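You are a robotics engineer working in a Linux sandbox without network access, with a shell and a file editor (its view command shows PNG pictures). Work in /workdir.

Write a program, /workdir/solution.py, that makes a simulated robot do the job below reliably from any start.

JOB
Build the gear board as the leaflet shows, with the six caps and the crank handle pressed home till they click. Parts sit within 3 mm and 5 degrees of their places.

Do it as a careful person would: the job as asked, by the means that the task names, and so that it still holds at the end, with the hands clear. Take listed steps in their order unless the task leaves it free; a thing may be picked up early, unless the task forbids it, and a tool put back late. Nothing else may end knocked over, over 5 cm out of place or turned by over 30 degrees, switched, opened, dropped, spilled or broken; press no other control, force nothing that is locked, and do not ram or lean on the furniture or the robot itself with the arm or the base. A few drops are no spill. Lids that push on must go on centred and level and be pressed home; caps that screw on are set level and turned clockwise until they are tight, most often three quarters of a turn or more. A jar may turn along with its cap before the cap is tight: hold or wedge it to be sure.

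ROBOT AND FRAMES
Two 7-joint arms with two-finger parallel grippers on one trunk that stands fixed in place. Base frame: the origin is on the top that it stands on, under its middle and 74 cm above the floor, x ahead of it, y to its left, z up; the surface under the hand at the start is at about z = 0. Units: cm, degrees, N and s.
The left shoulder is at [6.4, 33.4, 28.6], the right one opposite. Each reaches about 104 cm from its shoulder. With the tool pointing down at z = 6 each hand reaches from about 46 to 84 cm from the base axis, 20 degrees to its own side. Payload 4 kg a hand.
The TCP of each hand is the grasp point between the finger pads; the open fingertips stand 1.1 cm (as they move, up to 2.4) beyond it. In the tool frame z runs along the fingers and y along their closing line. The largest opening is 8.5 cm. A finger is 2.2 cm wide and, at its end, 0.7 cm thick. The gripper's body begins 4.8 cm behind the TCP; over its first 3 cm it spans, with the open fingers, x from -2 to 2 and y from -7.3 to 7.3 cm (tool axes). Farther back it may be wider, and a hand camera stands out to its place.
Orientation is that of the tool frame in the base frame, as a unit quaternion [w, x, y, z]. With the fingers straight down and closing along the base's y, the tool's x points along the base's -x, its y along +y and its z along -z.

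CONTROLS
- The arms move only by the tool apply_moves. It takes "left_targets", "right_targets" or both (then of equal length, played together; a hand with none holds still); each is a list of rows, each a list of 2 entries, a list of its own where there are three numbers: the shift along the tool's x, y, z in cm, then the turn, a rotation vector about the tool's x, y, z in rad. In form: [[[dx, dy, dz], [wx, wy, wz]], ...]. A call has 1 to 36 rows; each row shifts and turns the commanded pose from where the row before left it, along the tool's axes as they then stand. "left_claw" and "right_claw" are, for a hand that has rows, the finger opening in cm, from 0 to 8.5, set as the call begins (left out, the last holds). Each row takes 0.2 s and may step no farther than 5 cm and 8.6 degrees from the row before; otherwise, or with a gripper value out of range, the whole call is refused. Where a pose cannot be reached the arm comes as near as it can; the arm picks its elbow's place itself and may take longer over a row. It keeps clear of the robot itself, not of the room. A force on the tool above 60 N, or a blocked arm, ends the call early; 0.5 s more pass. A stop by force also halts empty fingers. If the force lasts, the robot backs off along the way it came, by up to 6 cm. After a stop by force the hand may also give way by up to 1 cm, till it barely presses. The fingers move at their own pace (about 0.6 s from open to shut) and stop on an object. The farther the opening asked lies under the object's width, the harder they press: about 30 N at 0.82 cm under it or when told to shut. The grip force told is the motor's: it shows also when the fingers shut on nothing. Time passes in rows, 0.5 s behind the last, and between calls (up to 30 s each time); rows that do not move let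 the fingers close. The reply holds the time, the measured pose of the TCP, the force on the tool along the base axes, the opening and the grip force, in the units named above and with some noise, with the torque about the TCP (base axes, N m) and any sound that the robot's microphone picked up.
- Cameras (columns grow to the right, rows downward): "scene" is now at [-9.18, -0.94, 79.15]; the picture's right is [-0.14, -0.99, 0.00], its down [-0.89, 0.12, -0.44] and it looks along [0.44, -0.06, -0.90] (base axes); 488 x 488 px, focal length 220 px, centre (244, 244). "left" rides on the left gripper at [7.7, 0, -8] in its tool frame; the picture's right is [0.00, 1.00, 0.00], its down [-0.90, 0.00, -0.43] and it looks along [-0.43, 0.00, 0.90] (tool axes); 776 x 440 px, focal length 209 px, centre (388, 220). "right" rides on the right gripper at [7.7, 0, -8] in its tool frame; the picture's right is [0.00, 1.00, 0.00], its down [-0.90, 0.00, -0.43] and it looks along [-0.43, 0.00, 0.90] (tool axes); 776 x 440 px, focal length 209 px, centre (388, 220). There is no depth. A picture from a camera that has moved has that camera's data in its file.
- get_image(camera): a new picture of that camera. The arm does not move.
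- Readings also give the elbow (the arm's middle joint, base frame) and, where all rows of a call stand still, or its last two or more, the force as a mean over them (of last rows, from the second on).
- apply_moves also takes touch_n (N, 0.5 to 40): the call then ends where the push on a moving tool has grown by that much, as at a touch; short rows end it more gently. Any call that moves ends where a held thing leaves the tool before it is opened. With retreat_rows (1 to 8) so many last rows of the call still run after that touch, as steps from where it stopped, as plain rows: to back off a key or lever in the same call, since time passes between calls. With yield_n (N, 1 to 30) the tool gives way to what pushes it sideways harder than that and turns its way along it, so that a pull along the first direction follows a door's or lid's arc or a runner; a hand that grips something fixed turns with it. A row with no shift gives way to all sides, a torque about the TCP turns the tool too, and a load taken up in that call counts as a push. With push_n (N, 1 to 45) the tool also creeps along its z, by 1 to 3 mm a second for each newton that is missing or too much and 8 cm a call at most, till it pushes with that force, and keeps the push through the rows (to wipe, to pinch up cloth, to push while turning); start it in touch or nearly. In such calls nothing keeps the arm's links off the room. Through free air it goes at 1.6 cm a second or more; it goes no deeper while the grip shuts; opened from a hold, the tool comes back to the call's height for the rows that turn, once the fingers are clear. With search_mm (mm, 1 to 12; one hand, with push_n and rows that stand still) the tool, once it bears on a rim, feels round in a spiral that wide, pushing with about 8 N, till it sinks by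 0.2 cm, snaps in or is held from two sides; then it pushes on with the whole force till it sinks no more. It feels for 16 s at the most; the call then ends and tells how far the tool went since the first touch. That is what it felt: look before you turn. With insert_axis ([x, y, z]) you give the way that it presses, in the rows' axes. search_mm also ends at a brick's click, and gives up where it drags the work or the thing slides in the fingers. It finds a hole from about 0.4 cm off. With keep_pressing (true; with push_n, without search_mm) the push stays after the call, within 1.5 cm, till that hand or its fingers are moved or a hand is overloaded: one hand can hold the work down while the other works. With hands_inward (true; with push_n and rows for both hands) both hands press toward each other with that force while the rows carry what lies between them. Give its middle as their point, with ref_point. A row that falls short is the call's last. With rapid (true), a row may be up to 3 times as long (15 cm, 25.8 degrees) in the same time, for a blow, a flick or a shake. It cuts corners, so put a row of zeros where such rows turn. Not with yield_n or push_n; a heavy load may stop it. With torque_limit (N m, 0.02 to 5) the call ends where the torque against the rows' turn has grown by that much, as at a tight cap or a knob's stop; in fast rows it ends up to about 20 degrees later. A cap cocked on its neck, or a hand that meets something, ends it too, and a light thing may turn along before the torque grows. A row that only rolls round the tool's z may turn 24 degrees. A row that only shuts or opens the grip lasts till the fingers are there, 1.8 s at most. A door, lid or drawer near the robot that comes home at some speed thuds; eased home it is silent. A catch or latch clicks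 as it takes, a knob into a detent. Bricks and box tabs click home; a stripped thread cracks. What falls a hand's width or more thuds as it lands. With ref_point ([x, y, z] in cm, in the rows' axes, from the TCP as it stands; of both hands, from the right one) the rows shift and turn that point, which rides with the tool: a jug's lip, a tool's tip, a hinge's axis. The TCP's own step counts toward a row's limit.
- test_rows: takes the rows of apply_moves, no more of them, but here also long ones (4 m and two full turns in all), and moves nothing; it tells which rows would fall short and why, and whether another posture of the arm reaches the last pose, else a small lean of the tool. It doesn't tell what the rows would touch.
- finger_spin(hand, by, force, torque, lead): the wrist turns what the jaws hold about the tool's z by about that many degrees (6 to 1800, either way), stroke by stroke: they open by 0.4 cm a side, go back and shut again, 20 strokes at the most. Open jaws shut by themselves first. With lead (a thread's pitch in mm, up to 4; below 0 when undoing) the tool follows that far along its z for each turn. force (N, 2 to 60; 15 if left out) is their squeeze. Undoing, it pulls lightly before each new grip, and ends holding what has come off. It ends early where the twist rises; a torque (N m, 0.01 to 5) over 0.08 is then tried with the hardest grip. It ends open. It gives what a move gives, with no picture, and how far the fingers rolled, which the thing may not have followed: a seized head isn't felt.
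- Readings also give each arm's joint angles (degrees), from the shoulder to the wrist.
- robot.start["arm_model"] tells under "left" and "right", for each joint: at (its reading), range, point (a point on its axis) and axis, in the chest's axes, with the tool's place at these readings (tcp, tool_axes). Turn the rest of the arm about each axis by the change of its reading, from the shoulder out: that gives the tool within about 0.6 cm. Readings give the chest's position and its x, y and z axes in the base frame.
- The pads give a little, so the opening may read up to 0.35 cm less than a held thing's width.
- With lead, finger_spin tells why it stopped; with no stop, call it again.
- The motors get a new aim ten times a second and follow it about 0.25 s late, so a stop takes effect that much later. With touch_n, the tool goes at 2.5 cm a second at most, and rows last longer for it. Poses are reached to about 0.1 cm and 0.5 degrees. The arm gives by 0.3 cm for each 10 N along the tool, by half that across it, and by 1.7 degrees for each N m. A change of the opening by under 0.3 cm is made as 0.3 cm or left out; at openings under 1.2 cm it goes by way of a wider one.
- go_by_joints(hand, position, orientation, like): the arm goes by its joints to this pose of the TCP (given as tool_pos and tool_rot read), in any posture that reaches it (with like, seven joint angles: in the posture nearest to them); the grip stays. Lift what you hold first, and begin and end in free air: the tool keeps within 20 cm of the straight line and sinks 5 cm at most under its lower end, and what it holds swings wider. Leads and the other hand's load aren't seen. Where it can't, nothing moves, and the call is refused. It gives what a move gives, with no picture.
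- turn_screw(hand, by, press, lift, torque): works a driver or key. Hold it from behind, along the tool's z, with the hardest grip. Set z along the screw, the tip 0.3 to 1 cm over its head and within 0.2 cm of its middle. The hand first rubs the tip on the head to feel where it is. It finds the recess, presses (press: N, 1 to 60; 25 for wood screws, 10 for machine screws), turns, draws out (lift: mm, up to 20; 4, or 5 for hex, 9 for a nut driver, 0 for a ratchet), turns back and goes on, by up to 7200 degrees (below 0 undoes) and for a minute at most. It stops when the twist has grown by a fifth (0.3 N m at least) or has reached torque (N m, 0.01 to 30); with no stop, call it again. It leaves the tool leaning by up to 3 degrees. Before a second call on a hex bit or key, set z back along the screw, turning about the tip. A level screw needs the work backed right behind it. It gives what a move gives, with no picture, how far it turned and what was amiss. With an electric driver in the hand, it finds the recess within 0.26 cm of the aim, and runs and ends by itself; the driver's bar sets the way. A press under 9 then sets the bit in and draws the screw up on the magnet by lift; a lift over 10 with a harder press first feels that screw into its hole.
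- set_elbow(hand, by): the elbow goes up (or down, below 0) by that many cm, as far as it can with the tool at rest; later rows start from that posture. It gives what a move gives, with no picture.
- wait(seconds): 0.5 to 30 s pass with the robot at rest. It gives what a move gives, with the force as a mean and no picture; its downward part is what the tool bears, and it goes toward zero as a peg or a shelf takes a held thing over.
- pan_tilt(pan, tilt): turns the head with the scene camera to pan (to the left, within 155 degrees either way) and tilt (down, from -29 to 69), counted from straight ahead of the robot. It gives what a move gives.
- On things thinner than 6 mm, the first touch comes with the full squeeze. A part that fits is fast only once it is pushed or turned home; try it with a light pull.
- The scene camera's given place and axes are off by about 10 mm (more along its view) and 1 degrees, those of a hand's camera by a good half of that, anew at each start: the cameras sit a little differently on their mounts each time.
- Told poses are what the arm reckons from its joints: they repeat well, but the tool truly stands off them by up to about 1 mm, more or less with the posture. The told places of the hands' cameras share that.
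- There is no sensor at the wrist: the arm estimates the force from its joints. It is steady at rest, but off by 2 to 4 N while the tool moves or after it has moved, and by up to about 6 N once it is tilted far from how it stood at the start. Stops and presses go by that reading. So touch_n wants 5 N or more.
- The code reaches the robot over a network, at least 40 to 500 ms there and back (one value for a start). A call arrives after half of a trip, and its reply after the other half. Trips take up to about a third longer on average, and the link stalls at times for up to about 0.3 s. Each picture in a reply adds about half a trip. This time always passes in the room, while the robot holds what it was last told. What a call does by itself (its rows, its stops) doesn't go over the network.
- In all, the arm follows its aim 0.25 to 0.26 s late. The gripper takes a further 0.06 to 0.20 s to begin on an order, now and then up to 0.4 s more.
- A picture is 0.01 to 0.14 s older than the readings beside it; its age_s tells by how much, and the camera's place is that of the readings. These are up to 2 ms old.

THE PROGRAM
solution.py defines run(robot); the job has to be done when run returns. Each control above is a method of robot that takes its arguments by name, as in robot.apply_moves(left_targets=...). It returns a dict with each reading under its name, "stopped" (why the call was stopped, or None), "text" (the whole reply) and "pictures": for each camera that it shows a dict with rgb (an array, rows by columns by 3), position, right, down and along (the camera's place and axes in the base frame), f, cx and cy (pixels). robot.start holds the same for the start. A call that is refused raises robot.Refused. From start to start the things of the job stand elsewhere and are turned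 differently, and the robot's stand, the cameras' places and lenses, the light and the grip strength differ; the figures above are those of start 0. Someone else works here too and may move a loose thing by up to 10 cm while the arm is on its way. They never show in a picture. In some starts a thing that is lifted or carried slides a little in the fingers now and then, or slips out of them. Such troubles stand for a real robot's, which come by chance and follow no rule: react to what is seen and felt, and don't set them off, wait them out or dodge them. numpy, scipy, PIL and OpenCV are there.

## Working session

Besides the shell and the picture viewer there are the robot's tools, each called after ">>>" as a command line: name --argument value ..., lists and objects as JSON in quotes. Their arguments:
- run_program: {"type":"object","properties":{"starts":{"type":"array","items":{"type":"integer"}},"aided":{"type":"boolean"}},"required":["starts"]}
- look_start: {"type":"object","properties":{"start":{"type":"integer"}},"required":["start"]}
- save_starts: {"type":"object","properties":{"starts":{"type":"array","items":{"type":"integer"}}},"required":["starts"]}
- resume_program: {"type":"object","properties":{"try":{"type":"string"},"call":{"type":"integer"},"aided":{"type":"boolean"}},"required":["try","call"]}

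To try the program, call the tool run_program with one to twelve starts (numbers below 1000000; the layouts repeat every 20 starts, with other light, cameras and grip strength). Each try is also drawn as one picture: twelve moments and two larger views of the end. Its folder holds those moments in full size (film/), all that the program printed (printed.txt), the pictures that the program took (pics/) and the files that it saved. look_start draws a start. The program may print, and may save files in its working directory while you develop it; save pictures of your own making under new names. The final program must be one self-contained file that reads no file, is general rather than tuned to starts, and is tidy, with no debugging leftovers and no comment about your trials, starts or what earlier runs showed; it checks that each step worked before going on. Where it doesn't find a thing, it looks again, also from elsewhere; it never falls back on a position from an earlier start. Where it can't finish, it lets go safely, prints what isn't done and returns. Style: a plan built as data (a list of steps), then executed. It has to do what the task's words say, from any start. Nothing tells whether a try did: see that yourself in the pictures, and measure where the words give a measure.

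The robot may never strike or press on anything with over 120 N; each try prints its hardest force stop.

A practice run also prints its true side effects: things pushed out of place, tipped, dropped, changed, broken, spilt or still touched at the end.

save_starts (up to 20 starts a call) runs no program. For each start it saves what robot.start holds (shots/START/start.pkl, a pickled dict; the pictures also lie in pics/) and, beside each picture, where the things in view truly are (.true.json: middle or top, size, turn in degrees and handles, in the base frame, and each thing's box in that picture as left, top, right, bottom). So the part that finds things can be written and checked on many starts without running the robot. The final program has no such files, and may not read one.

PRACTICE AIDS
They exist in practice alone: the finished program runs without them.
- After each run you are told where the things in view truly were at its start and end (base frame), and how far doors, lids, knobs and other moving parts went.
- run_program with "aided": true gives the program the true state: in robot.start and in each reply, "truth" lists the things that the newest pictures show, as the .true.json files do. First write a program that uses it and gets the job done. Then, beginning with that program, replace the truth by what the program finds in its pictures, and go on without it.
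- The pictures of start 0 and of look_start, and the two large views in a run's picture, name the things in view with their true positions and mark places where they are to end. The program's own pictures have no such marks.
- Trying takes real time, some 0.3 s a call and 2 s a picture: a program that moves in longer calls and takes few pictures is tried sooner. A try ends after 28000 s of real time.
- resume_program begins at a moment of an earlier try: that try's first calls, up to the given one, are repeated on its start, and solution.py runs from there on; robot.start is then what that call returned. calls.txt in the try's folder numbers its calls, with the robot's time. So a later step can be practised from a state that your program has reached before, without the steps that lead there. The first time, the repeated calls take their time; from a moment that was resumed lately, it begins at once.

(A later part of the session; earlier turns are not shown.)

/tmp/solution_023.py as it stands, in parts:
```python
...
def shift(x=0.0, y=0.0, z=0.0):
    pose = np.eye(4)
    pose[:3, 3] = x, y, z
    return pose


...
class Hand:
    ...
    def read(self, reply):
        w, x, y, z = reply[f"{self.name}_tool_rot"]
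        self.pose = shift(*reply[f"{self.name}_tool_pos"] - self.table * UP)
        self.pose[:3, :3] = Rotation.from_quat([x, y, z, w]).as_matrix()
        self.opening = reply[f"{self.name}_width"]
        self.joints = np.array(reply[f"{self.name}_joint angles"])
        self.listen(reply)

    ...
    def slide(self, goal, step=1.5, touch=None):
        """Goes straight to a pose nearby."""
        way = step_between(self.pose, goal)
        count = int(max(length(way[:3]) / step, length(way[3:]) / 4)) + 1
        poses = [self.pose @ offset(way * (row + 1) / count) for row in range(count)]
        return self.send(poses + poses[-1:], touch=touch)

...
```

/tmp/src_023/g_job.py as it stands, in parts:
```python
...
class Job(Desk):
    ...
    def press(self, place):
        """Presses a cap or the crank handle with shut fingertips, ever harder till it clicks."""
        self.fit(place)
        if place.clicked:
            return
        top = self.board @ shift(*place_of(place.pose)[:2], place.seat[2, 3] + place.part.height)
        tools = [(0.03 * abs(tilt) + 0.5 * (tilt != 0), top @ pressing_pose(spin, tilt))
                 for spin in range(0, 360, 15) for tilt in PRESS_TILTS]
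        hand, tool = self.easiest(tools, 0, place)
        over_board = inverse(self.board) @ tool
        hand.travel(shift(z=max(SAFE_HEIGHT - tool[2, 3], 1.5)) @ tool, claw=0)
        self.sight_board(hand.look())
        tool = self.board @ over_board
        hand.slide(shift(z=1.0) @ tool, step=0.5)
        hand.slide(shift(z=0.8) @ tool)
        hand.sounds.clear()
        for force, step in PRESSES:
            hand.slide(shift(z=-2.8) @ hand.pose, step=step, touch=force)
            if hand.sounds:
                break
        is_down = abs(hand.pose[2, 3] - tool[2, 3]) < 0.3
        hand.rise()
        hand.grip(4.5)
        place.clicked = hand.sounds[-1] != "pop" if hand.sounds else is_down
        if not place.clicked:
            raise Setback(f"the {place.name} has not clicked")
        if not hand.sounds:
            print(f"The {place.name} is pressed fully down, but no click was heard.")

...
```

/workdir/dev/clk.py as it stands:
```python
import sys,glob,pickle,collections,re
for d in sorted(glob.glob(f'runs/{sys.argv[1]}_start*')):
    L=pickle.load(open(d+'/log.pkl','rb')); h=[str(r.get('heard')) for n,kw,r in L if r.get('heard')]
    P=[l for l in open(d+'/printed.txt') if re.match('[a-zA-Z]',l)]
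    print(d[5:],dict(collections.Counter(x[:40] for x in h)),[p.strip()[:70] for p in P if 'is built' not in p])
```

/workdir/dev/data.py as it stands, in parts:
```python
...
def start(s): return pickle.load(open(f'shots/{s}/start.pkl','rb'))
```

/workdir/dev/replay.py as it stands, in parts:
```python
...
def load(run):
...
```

```bash
cd /workdir && cp /tmp/solution_023.py solution.py; python3 dev/clk.py 024; for s in 112 118; do echo == $s; grep -v '^\s*$' runs/024_start$s/printed.txt | grep -n 'TOOK cap' -A12 | head -30 | cut -c1-190; done
```

```text
024_start112 {'snap': 7} ['fit yellow gear: the yellow gear is no longer where it was']
024_start118 {'snap': 7} []
== 112
44:[215 524] TOOK cap left 0.5 [ 30. -21.  78.  15.] -> [28. 21. 40. 15.] 2.2 err [-0.03  0.02  0.  ] 0.0 tilt 0
45-[219 534]   aim held [-0.02 -0.02  0.03] rot [-0.1  1.3 -0. ] m 0.75 board m 0.85 n 255 d [0.01 0.03] z -0.06 err [-0.02  0.03 -0.01] 0.0 tilt 0
46-[224 543]   insert [0.04,0.1,1.1,] 5[,0.05,-0.08,0.58] 8[,0.1,-0.05,0.18]
47-[228 549]   placed cap of the blue gear [ 0.04 -0.01  0.29] 0.0 err [-0.    0.03  0.19] 0.0 tilt 0 False
48-[234 563]    ! ['heard: snap']
49-[236 566]   press left 16:6.94/2 28:6.80/4 True
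50:[243 585] TOOK cap left 0.6 [ 24. -21.  71.  15.] -> [32. 17. 43. 15.] 2.2 err [-0.05  0.13  0.  ] 0.0 tilt 0
51-[247 594]   aim held [-0.07  0.01  0.07] rot [-0.  -0.5  0. ] m 0.76 board m 0.89 n 304 d [ 0.02 -0.02] z -0.04 err [-0.11 -0.05 -0.07] 0.0 tilt 0
52-[251 602]   insert [-0.04,0.02,1.1,] 5[0.01,0.01,0.1,]
53-[255 607]   placed cap of the yellow gear [-0.    0.    0.12] 0.0 err [-0.05 -0.05  0.02] 0.0 tilt 0 False
54-[261 621]    ! ['heard: snap']
55-[263 625]   press left 16:6.72/1 28:6.62/2 True
56:[270 642] TOOK cap left 0.5 [ 36. -21.  97.  15.] -> [30. 13. 52. 15.] 2.16 err [-0.05 -0.    0.  ] 0.0 tilt 0
57-[274 651]   aim held [ 0.02  0.03 -0.02] rot [ 0.1 -0.2  0. ] m 0.70 board m 0.92 n 236 d [-0.04 -0.02] z -0.03 err [-0.04  0.07  0.05] 0.0 tilt 0
58-[278 659]   insert [-0.01,0.01,1.1,] 5[-0.04,0.02,0.18]
59-[282 664]   placed cap of the green gear [0.   0.   0.25] 0.0 err [-0.02  0.03  0.15] 0.0 tilt 0 False
60-[288 678]    ! ['heard: snap']
61-[290 682]   press left 16:6.74/2 28:6.61/2 True
62:[298 701] TOOK cap left 0.6 [ 30. -26. 116.  15.] -> [34.  8. 42. 15.] 2.2 err [-0.05 -0.02  0.  ] 0.0 tilt 0
63-[302 710]   aim held [0.01 0.01 0.04] rot [-0.   0.7 -0. ] m 0.77 board m 0.94 n 321 d [-0. -0.] z -0.04 err [-0.1   0.05  0.02] 0.0 tilt 0
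64-[306 718]   insert [0.09,0.02,1.1,] 5[,0.02,-0.02,0.18]
65-[310 723]   placed cap of the red gear [ 0.05 -0.03  0.26] 0.0 err [-0.02  0.    0.16] 0.0 tilt 0 False
66-[316 738]    ! ['heard: snap']
67-[318 741]   press left 16:6.74/1 28:6.60/1 True
68:[325 758] TOOK cap left 0.7 [ 24. -26. 109.  15.] -> [29.  6. 37. 15.] 2.16 err [-0.05  0.    0.  ] 0.0 tilt 0
69-[329 766]   aim held [ 0.01  0.03 -0.03] rot [0.1 0.  0. ] m 0.71 board m 0.90 n 275 d [0.06 0.01] z -0.02 err [-0.06  0.05  0.09] 0.0 tilt 0
70-[334 776]   insert [-0.01,-0.01,1.11] 5[,0.01,-0.03,0.61] 8[,0.01,-0.01,0.15]
71-[338 782]   placed cap of the purple gear [ 0.06 -0.02  0.23] 0.0 err [-0.02  0.06  0.13] 0.0 tilt 0 False
72-[343 793]    ! ['heard: snap']
73-[345 796]   press left 16:6.64/-0 True
== 118
37:[180 390] TOOK cap left 0.5 [ 30. -21.  78.  15.] -> [28. 21. 41. 15.] 2.16 err [0.12 0.02 0.  ] 0.0 tilt 0
38-[184 398]   aim held [ 0.08  0.02 -0.01] rot [-0.  -0.2 -0. ] m 0.72 board m 0.85 n 268 d [-0.    0.03] z -0.06 err [0.   0.04 0.02] 0.0 tilt 0
39-[188 405]   insert [0.02,0.04,0.99] 5[0.,,0.02,0.16]
40-[192 410]   placed cap of the blue gear [ 0.01 -0.    0.29] 0.0 err [-0.    0.08  0.19] 0.0 tilt 0 False
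41-[198 423]    ! ['heard: snap']
42-[200 426]   press left 16:7.02/2 28:6.92/3 True
43:[207 442] TOOK cap left 0.4 [ 36. -21.  97.  15.] -> [33. 17. 43. 15.] 2.16 err [0.12 0.01 0.  ] 0.0 tilt 0
44-[211 450]   aim held [-0.04  0.02  0.03] rot [-0.  -0.5 -0. ] m 0.75 board m 0.88 n 316 d [ 0.   -0.03] z -0.03 err [ 0.07  0.09 -0.06] 0.0 tilt 0
45-[215 457]   insert [-0.05,-0.01,1.06] 5[,0.03,-0.02,0.08]
46-[219 463]   placed cap of the yellow gear [ 0.01 -0.02  0.26] 0.0 err [0.03 0.09 0.16] 0.0 tilt 0 False
47-[225 475]    ! ['heard: snap']
48-[227 478]   press left 16:6.85/2 28:6.72/2 True
49:[234 494] TOOK cap left 0.6 [ 25. -21.  71.  15.] -> [30. 13. 52. 15.] 2.21 err [ 0.1  -0.02  0.  ] 0.0 tilt 0
50-[238 502]   aim held [-0.   -0.   -0.01] rot [-0.1 -0.3 -0. ] m 0.72 board m 0.92 n 280 d [-0.08  0.  ] z -0.01 err [ 0.02  0.01 -0.1 ] 0.0 tilt 0
51-[242 509]   insert [0.01,0.02,1.1,] 5[,0.01,-0.01,0.09]
52-[246 514]   placed cap of the green gear [0.01 0.02 0.22] 0.0 err [ 0.03 -0.03  0.12] 0.0 tilt 0 False
53-[252 527]    ! ['heard: snap']
54-[254 530]   press left 16:6.83/2 28:6.71/1 True
55:[262 547] TOOK cap left 0.6 [ 30. -26. 116.  15.] -> [34.  8. 42. 15.] 2.21 err [ 0.1  -0.01  0.  ] 0.0 tilt 0
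56-[266 555]   aim held [ 0.05 -0.   -0.07] rot [-0.  -0.7  0. ] m 0.77 board m 0.90 n 334 d [ 0. -0.] z -0.00 err [0.   0.02 0.06] 0.0 tilt 0
57-[270 562]   insert [-0.01,-0.02,1.09] 5[,0.04,-0.05,0.17]
58-[274 567]   placed cap of the red gear [ 0.06 -0.01  0.28] 0.0 err [0.09 0.06 0.18] 0.0 tilt 0 False
59-[280 580]    ! ['heard: snap']
60-[282 583]   press left 16:6.86/1 28:6.73/1 True
61:[289 601] TOOK cap left 0.8 [ 36. -26. 184.  15.] -> [29.  6. 38. 15.] 2.11 err [ 0.07 -0.02  0.  ] 0.0 tilt 0
62-[293 611]   aim held [ 0.01  0.02 -0.02] rot [-0.   0.3 -0. ] m 0.80 board m 0.89 n 289 d [-0.08  0.01] z 0.01 err [ 0.07  0.03 -0.06] 0.0 tilt 0
63-[298 620]   insert [0.01,0.04,1.1,] 5[,0.04,-0.02,0.49] 8[0.06,0.02,0.04]
64-[302 625]   placed cap of the purple gear [-0.01  0.    0.22] 0.0 err [0.08 0.   0.12] 0.0 tilt 0 False
65-[307 635]    ! ['heard: snap']
66-[309 638]   press left 16:6.74/1 True
```

```bash
cd /workdir && python3 - <<'E'
import glob,json,re,numpy as np
for s in (112,118):
    calls=[l.split() for l in open(f'runs/023_start{s}/calls.txt')]
    print(s,len(calls))
    fs=sorted(glob.glob(f'runs/023_start{s}/pics/*.json'))
    print(json.load(open(fs[100])))
    T=[float(c[1]) for c in calls]
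    gi=[c for c in calls if c[3]=='get_image']
    print(len(fs),len(gi))
    for f,c in zip(fs[-len(gi):],gi):
        j=json.load(open(f))
        if 170<int(c[0])<250: print(c[0],c[1],f.split('/')[-1],np.round(j['position'],1))
E
```

```text
112 403
{'position': [31.18, 4.86, 21.26], 'right': [0.3407, 0.9402, 0.0006], 'down': [0.9235, -0.3347, 0.1878], 'along': [0.1767, -0.0635, -0.9822], 'f': 209.0, 'cx': 388.0, 'cy': 220.0, 'age_s': 0.056}
103 100
172 408.2 208_left.json [ 24.6 -21.8  15. ]
178 422.9 215_left.json [22.5 20.  19.9]
186 436.6 223_left.json [29.9 21.6 21.3]
188 439.8 225_left.json [22.  19.6 21.2]
197 457.8 235_left.json [29.8 21.8 21.3]
199 461.0 237_left.json [22.2 19.5 21.3]
209 487.2 248_left.json [ 38.  -19.   21.3]
212 494.1 251_left.json [ 31.1 -23.7  15.2]
218 508.3 258_left.json [27.  15.9 19.9]
226 522.1 266_left.json [34.3 17.5 21.2]
228 525.1 269_left.json [24.9 15.1 19.6]
236 545.1 277_left.json [ 27.2 -20.7  21.2]
239 551.9 280_left.json [ 19.  -20.6  15.1]
245 565.5 287_left.json [24.7 11.5 19.9]
118 398
{'position': [32.44, 4.29, 21.67], 'right': [0.3389, 0.9409, -0.0027], 'down': [0.925, -0.3326, 0.1839], 'along': [0.1721, -0.0648, -0.983], 'f': 209.0, 'cx': 388.0, 'cy': 220.0, 'age_s': 0.136}
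103 100
172 370.1 206_left.json [ 24.9 -21.8  15.1]
178 383.2 213_left.json [22.6 20.1 19.9]
186 395.2 221_left.json [31.2 21.7 21.6]
188 398.0 224_left.json [22.2 19.8 21.2]
197 413.3 233_left.json [31.2 21.8 21.6]
199 416.0 235_left.json [22.3 19.7 21.3]
209 440.2 246_left.json [ 38.8 -18.4  21.2]
212 446.4 250_left.json [ 31.4 -23.8  15.1]
218 459.1 256_left.json [27.2 16.  19.8]
226 471.4 265_left.json [35.7 17.6 21.6]
228 474.3 267_left.json [24.9 15.  19.6]
236 492.8 276_left.json [ 28.2 -20.9  21.3]
239 498.8 279_left.json [ 19.3 -20.8  15. ]
245 511.2 285_left.json [25.  11.5 19.9]
```

```bash
cd /workdir && for s in 112 118; do sed -n 186,209p runs/023_start$s/calls.txt | tr '\n' ';'; echo; done; cat > solution.py <<'E'
def run(robot):
    print(robot.start.get("heard"), "|", robot.start["stopped"])
    print(robot.start["text"][:900])
E
```

```text
186 436.6 s get_image;187 439.4 s apply_moves;188 439.8 s get_image;189 441.8 s apply_moves;190 443.2 s apply_moves;191 447.1 s apply_moves;192 449.8 s apply_moves;193 451.4 s apply_moves;194 453.7 s apply_moves;195 455.2 s apply_moves;196 457.4 s apply_moves;197 457.8 s get_image;198 460.5 s apply_moves;199 461.0 s get_image;200 463.1 s apply_moves;201 464.4 s apply_moves;202 468.4 s apply_moves;203 471.4 s apply_moves;204 475.2 s apply_moves;205 477.7 s apply_moves;206 479.2 s apply_moves;207 481.1 s apply_moves;208 486.8 s apply_moves;209 487.2 s get_image;
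186 395.2 s get_image;187 397.8 s apply_moves;188 398.0 s get_image;189 399.7 s apply_moves;190 400.9 s apply_moves;191 404.4 s apply_moves;192 406.8 s apply_moves;193 408.1 s apply_moves;194 409.6 s apply_moves;195 411.0 s apply_moves;196 413.1 s apply_moves;197 413.3 s get_image;198 415.8 s apply_moves;199 416.0 s get_image;200 417.8 s apply_moves;201 418.9 s apply_moves;202 422.7 s apply_moves;203 425.7 s apply_moves;204 429.2 s apply_moves;205 431.4 s apply_moves;206 432.8 s apply_moves;207 434.5 s apply_moves;208 440.0 s apply_moves;209 440.2 s get_image;
```

>>> resume_program --try "023_start118" --call 192

```text
start 118: the program ran to its end; ended at 407 s after 0 calls; force stops 1, the hardest at 60 N; side effects: wj peg cap2 is still touched; picture: runs/025_start118/film.png
truly, at the start (base frame, cm): gear board middle [30.0, 11.3, 3.0], turned -90.0 degrees; blue gear middle [38.5, 36.9, 1.7], turned -90.0 degrees; yellow gear middle [39.0, 48.1, 1.7], turned -53.0 degrees; green gear middle [39.5, -13.2, 1.7], turned -16.0 degrees; red gear middle [26.5, 35.9, 1.7], turned 21.0 degrees; purple gear middle [26.6, -13.0, 1.7], turned 58.0 degrees; orange gear middle [27.0, 47.4, 1.7], turned 95.0 degrees; peg cap middle [24.3, -20.7, 1.2], turned -135.0 degrees; peg cap middle [24.3, -26.5, 1.2], turned -135.0 degrees; peg cap middle [29.9, -20.7, 1.2], turned -135.0 degrees; peg cap middle [29.9, -26.5, 1.2], turned -135.0 degrees; peg cap middle [35.5, -20.7, 1.2], turned -135.0 degrees; peg cap middle [35.5, -26.5, 1.2], turned -135.0 degrees; crank handle middle [41.0, -26.2, 3.3], turned -135.0 degrees; leaflet middle [57.0, 11.3, 13.3], turned -90.0 degrees; grey cap tray middle [32.5, -19.2, 0.8], turned -90.0 degrees
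truly, at the end (base frame, cm): gear board middle [30.0, 11.3, 3.0], turned -90.0 degrees; blue gear middle [27.7, 21.1, 3.7], turned 170.0 degrees; yellow gear middle [32.4, 17.0, 3.7], turned -129.0 degrees; green gear middle [29.9, 12.6, 3.7], turned -6.0 degrees; red gear middle [33.3, 8.1, 3.7], turned -53.0 degrees; purple gear middle [29.3, 5.6, 3.7], turned 67.0 degrees; orange gear middle [27.7, 0.7, 3.7], turned 77.0 degrees; peg cap middle [24.3, -20.7, 1.2], turned -135.0 degrees; peg cap middle [24.3, -26.5, 1.2], turned -135.0 degrees; peg cap middle [27.8, 21.1, 5.9], turned -135.0 degrees; peg cap middle [29.9, -26.5, 1.2], turned -135.0 degrees; peg cap middle [35.5, -20.7, 1.2], turned -135.0 degrees; peg cap middle [35.5, -26.5, 1.2], turned -135.0 degrees; crank handle middle [41.0, -26.2, 3.3], turned -135.0 degrees; grey gear tray middle [32.5, 41.9, 0.7], turned -90.0 degrees; leaflet middle [57.0, 11.3, 13.3], turned -90.0 degrees
snap | stopped in row 9 (left hand): the force on the tool passed its limit at 60 N (the readings are from after the stop); the commanded pose is now the measured one
time_s: 406.8
left_tool_pos: [27.71, 21.04, 9.28]
left_tool_rot: [-0.126, -0.131, 0.983, -0.017]
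left_ft_force: [-0.3, -0.2, 1.9]
left_ft_torque: [-0.04, 0.12, -0.13]
left_width: 0.0
left_gripper_force: 24.8
left_joint angles: [-24.1, 39.0, -60.7, 128.4, 32.1, 45.8, 105.9]
left_elbow: [29.51, 44.39, 61.61]
right_tool_pos: [31.02, -57.68, 20.09]
right_tool_rot: [-0.002, -0.006, 1.0, -0.001]
right_ft_force: [0.2, 2.1, 0.2]
right_ft_torque: [-0.24, 0.08, 0.0]
right_width: 4.51
right_gripper_force: 0.0
right_joint angles: [-10.4, 15.6, 42.7, 113.7, -12.5, 55.4, -120.2]
right_elbow: [17.38, -35.79, 68.99]
left joints allow a turn about the tool's z of: [130.0, -360.0]
chest position: [0.0, -0.0, 28.59]
chest axes: [[1.0, 0.0, 0.0], [0.0, 1.0, 0.0], [0.0, 0.0, 1.0]]
head pan, tilt: [8.1, 57.5]
heard: snap
stops so far: 1, the hardest at 60 N
stopped in row 9 (left hand): the force on the tool
```

>>> resume_program --try "023_start112" --call 192

```text
start 112: the program ran to its end; ended at 450 s after 0 calls; force stops 1, the hardest at 60 N; side effects: wj peg cap2 is still touched; picture: runs/026_start112/film.png
truly, at the start (base frame, cm): gear board middle [30.0, 11.3, 3.0], turned -90.0 degrees; blue gear middle [37.8, 39.1, 1.7], turned -80.0 degrees; yellow gear middle [36.3, 50.2, 1.7], turned -43.0 degrees; green gear middle [39.5, -13.2, 1.7], turned -16.0 degrees; red gear middle [26.1, 36.0, 1.7], turned 31.0 degrees; purple gear middle [26.6, -13.0, 1.7], turned 58.0 degrees; orange gear middle [24.6, 47.4, 1.7], turned 105.0 degrees; peg cap middle [29.9, -20.7, 1.2], turned -135.0 degrees; peg cap middle [29.9, -26.5, 1.2], turned -135.0 degrees; peg cap middle [35.5, -20.7, 1.2], turned -135.0 degrees; peg cap middle [35.5, -26.5, 1.2], turned -135.0 degrees; crank handle middle [41.0, -26.2, 3.3], turned -135.0 degrees; leaflet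 middle [57.0, 11.3, 13.3], turned -90.0 degrees; grey cap tray middle [32.5, -19.2, 0.8], turned -90.0 degrees; grey gear tray middle [31.0, 42.9, 0.7], turned -80.0 degrees
truly, at the end (base frame, cm): gear board middle [30.0, 11.3, 3.0], turned -90.0 degrees; blue gear middle [27.7, 21.1, 3.7], turned 170.0 degrees; yellow gear middle [32.3, 17.1, 3.7], turned -129.0 degrees; green gear middle [29.9, 12.5, 3.7], turned -6.0 degrees; red gear middle [33.4, 8.1, 3.7], turned -17.0 degrees; purple gear middle [29.3, 5.6, 3.7], turned 67.0 degrees; orange gear middle [27.7, 0.8, 3.7], turned 77.0 degrees; peg cap middle [24.3, -20.7, 1.2], turned -135.0 degrees; peg cap middle [24.3, -26.5, 1.2], turned -135.0 degrees; peg cap middle [29.9, -26.5, 1.2], turned -135.0 degrees; peg cap middle [35.5, -20.7, 1.2], turned -135.0 degrees; peg cap middle [35.5, -26.5, 1.2], turned -135.0 degrees; crank handle middle [41.0, -26.2, 3.3], turned -135.0 degrees; grey gear tray middle [31.0, 42.9, 0.7], turned -80.0 degrees; leaflet middle [57.0, 11.3, 13.3], turned -90.0 degrees; grey cap tray middle [32.5, -19.2, 0.8], turned -90.0 degrees
snap | stopped in row 10 (left hand): the force on the tool passed its limit at 60 N (the readings are from after the stop); the commanded pose is now the measured one
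time_s: 449.8
left_tool_pos: [27.59, 21.11, 9.27]
left_tool_rot: [-0.13, -0.133, 0.982, -0.017]
left_ft_force: [-0.3, -0.5, 4.0]
left_ft_torque: [-0.03, -0.02, -0.1]
left_width: 0.0
left_gripper_force: 32.2
left_joint angles: [-16.3, 32.3, -46.8, 128.5, 19.3, 41.5, 120.6]
left_elbow: [27.01, 39.89, 64.39]
right_tool_pos: [31.03, -57.67, 19.96]
right_tool_rot: [-0.002, -0.004, 1.0, -0.001]
right_ft_force: [-0.1, -0.1, -1.2]
right_ft_torque: [-0.05, 0.06, -0.07]
right_width: 4.52
right_gripper_force: 0.0
right_joint angles: [-16.5, 14.6, 34.6, 113.7, -9.9, 54.6, -123.6]
right_elbow: [16.31, -36.7, 69.2]
left joints allow a turn about the tool's z of: [130.0, -360.0]
chest position: [0.01, -0.01, 28.59]
chest axes: [[1.0, 0.0, 0.0], [0.0, 1.0, 0.0], [0.0, 0.0, 1.0]]
head pan, tilt: [19.0, 62.1]
heard: snap
stops so far: 1, the hardest at 60 N
stopped in row 10 (left hand): the force on the
```

```bash
cd /workdir && cat > solution.py <<'E'
import numpy as np
from scipy.spatial.transform import Rotation
def run(robot):
    r = robot.start
    print(r["left_tool_pos"], r["left_ft_force"], r["stopped"], r.get("heard"))
    w, x, y, z = r["left_tool_rot"]
    down = Rotation.from_quat([x, y, z, w]).as_matrix().T @ [0, 0, -1]
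    for i in range(16):
        r = robot.apply_moves(left_targets=[[(0.07 * down).tolist(), [0, 0, 0]]])
        print(i, r["left_tool_pos"], r["left_ft_force"], r["left_gripper_force"], r.get("heard"), (r["stopped"] or "")[:70])
        if r["stopped"] or r["left_ft_force"][2] > 48:
            break
E
```

```text
(no output)
```

>>> resume_program --try "023_start118" --call 191

```text
start 118: the program ran to its end; ended at 419 s after 16 calls; force stops 0; side effects: wj peg cap2 is still touched; picture: runs/027_start118/film.png
truly, at the start (base frame, cm): gear board middle [30.0, 11.3, 3.0], turned -90.0 degrees; blue gear middle [38.5, 36.9, 1.7], turned -90.0 degrees; yellow gear middle [39.0, 48.1, 1.7], turned -53.0 degrees; green gear middle [39.5, -13.2, 1.7], turned -16.0 degrees; red gear middle [26.5, 35.9, 1.7], turned 21.0 degrees; purple gear middle [26.6, -13.0, 1.7], turned 58.0 degrees; orange gear middle [27.0, 47.4, 1.7], turned 95.0 degrees; peg cap middle [24.3, -20.7, 1.2], turned -135.0 degrees; peg cap middle [24.3, -26.5, 1.2], turned -135.0 degrees; peg cap middle [29.9, -20.7, 1.2], turned -135.0 degrees; peg cap middle [29.9, -26.5, 1.2], turned -135.0 degrees; peg cap middle [35.5, -20.7, 1.2], turned -135.0 degrees; peg cap middle [35.5, -26.5, 1.2], turned -135.0 degrees; crank handle middle [41.0, -26.2, 3.3], turned -135.0 degrees; leaflet middle [57.0, 11.3, 13.3], turned -90.0 degrees; grey cap tray middle [32.5, -19.2, 0.8], turned -90.0 degrees
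truly, at the end (base frame, cm): gear board middle [30.0, 11.3, 3.0], turned -90.0 degrees; blue gear middle [27.7, 21.1, 3.7], turned 170.0 degrees; yellow gear middle [32.4, 17.0, 3.7], turned -129.0 degrees; green gear middle [29.9, 12.6, 3.7], turned -6.0 degrees; red gear middle [33.3, 8.1, 3.7], turned -53.0 degrees; purple gear middle [29.3, 5.6, 3.7], turned 67.0 degrees; orange gear middle [27.7, 0.7, 3.7], turned 77.0 degrees; peg cap middle [24.3, -20.7, 1.2], turned -135.0 degrees; peg cap middle [24.3, -26.5, 1.2], turned -135.0 degrees; peg cap middle [27.7, 21.1, 5.8], turned -135.0 degrees; peg cap middle [29.9, -26.5, 1.2], turned -135.0 degrees; peg cap middle [35.5, -20.7, 1.2], turned -135.0 degrees; peg cap middle [35.5, -26.5, 1.2], turned -135.0 degrees; crank handle middle [41.0, -26.2, 3.3], turned -135.0 degrees; grey gear tray middle [32.5, 41.9, 0.7], turned -90.0 degrees; leaflet middle [57.0, 11.3, 13.3], turned -90.0 degrees
[27.6, 21.04, 9.4] [-0.1, 0.3, 1.7] stopped in row 13 (left hand): the force on the tool changed by as much as was asked; the commanded pose now lies on the row's line, as far along as the tool got None
0 [27.57, 21.02, 9.4] [0.5, 0.6, 2.8] 25.2 None 
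1 [27.58, 21.01, 9.39] [-0.6, 0.5, 6.1] 25.3 None 
2 [27.59, 21.01, 9.39] [-0.5, 0.3, 6.1] 24.7 None 
3 [27.61, 21.04, 9.38] [-0.9, -0.3, 9.0] 24.9 None 
4 [27.62, 21.01, 9.36] [-1.7, 1.1, 12.7] 24.6 None 
5 [27.62, 21.01, 9.36] [-1.7, 1.0, 12.7] 24.6 None 
6 [27.64, 21.03, 9.31] [-0.1, 1.0, 15.2] 24.8 None 
7 [27.59, 21.12, 9.18] [-0.5, 1.6, 13.8] 25.1 snap 
8 [27.58, 21.12, 9.18] [-0.7, 1.9, 14.2] 25.4 None 
9 [27.59, 21.11, 9.18] [-1.6, 2.4, 16.7] 24.5 None 
10 [27.58, 21.12, 9.17] [-0.5, 1.3, 19.2] 24.8 None 
11 [27.59, 21.11, 9.16] [-2.4, 2.8, 22.6] 24.7 None 
12 [27.59, 21.11, 9.16] [-2.5, 2.9, 22.6] 24.9 None 
13 [27.59, 21.12, 9.16] [-2.9, 1.2, 25.7] 24.7 None 
14 [27.59, 21.11, 9.15] [-3.3, 3.3, 28.9] 24.5 None 
15 [27.59, 21.12, 9.15] [-3.7, 1.6, 32.1] 24.9 None
```

```bash
cd /workdir && python3 - <<'E'
f='/workdir/src/g_job.py'
s=open(f).read()
old='''            hand.slide(shift(z=-2.8) @ hand.pose, step=step, touch=force)
            if hand.sounds:
'''
new='''            try:
                hand.slide(shift(z=-2.8) @ hand.pose, step=step, touch=force)
            except Setback:
                if not hand.sounds:     # a part that snaps home may stop the arm with its jolt
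                    raise
            if hand.sounds:
'''
if s.count(old)==1:
    open(f,'w').write(s.replace(old,new))
E
dev/build.sh clean && diff /tmp/solution_023.py solution.py
cat > dev/endpics.py <<'E'
import sys,glob
from PIL import Image, ImageDraw
run=sys.argv[1]; starts=sys.argv[2:]
W=Image.new('RGB',(1500,400*((len(starts)+2)//3)))
for i,s in enumerate(starts):
    fs=sorted(f for f in glob.glob(f'runs/{run}_start{s}/pics/*.png') if 'scene' not in f)
    im=Image.open(fs[-6]).convert('RGB').crop((248,10,548,250)).resize((500,400),Image.LANCZOS)
    ImageDraw.Draw(im).text((5,5),s,fill='yellow')
    W.paste(im,((i%3)*500,(i//3)*400))
W.save('/tmp/endpics.png')
E
python3 dev/endpics.py 023 114 115 117 120 126
```

```text
1570 solution.py
1514c1514,1518
<             hand.slide(shift(z=-2.8) @ hand.pose, step=step, touch=force)
---
>             try:
>                 hand.slide(shift(z=-2.8) @ hand.pose, step=step, touch=force)
>             except Setback:
>                 if not hand.sounds:     # a part that snaps home may stop the arm with its jolt
>                     raise
```

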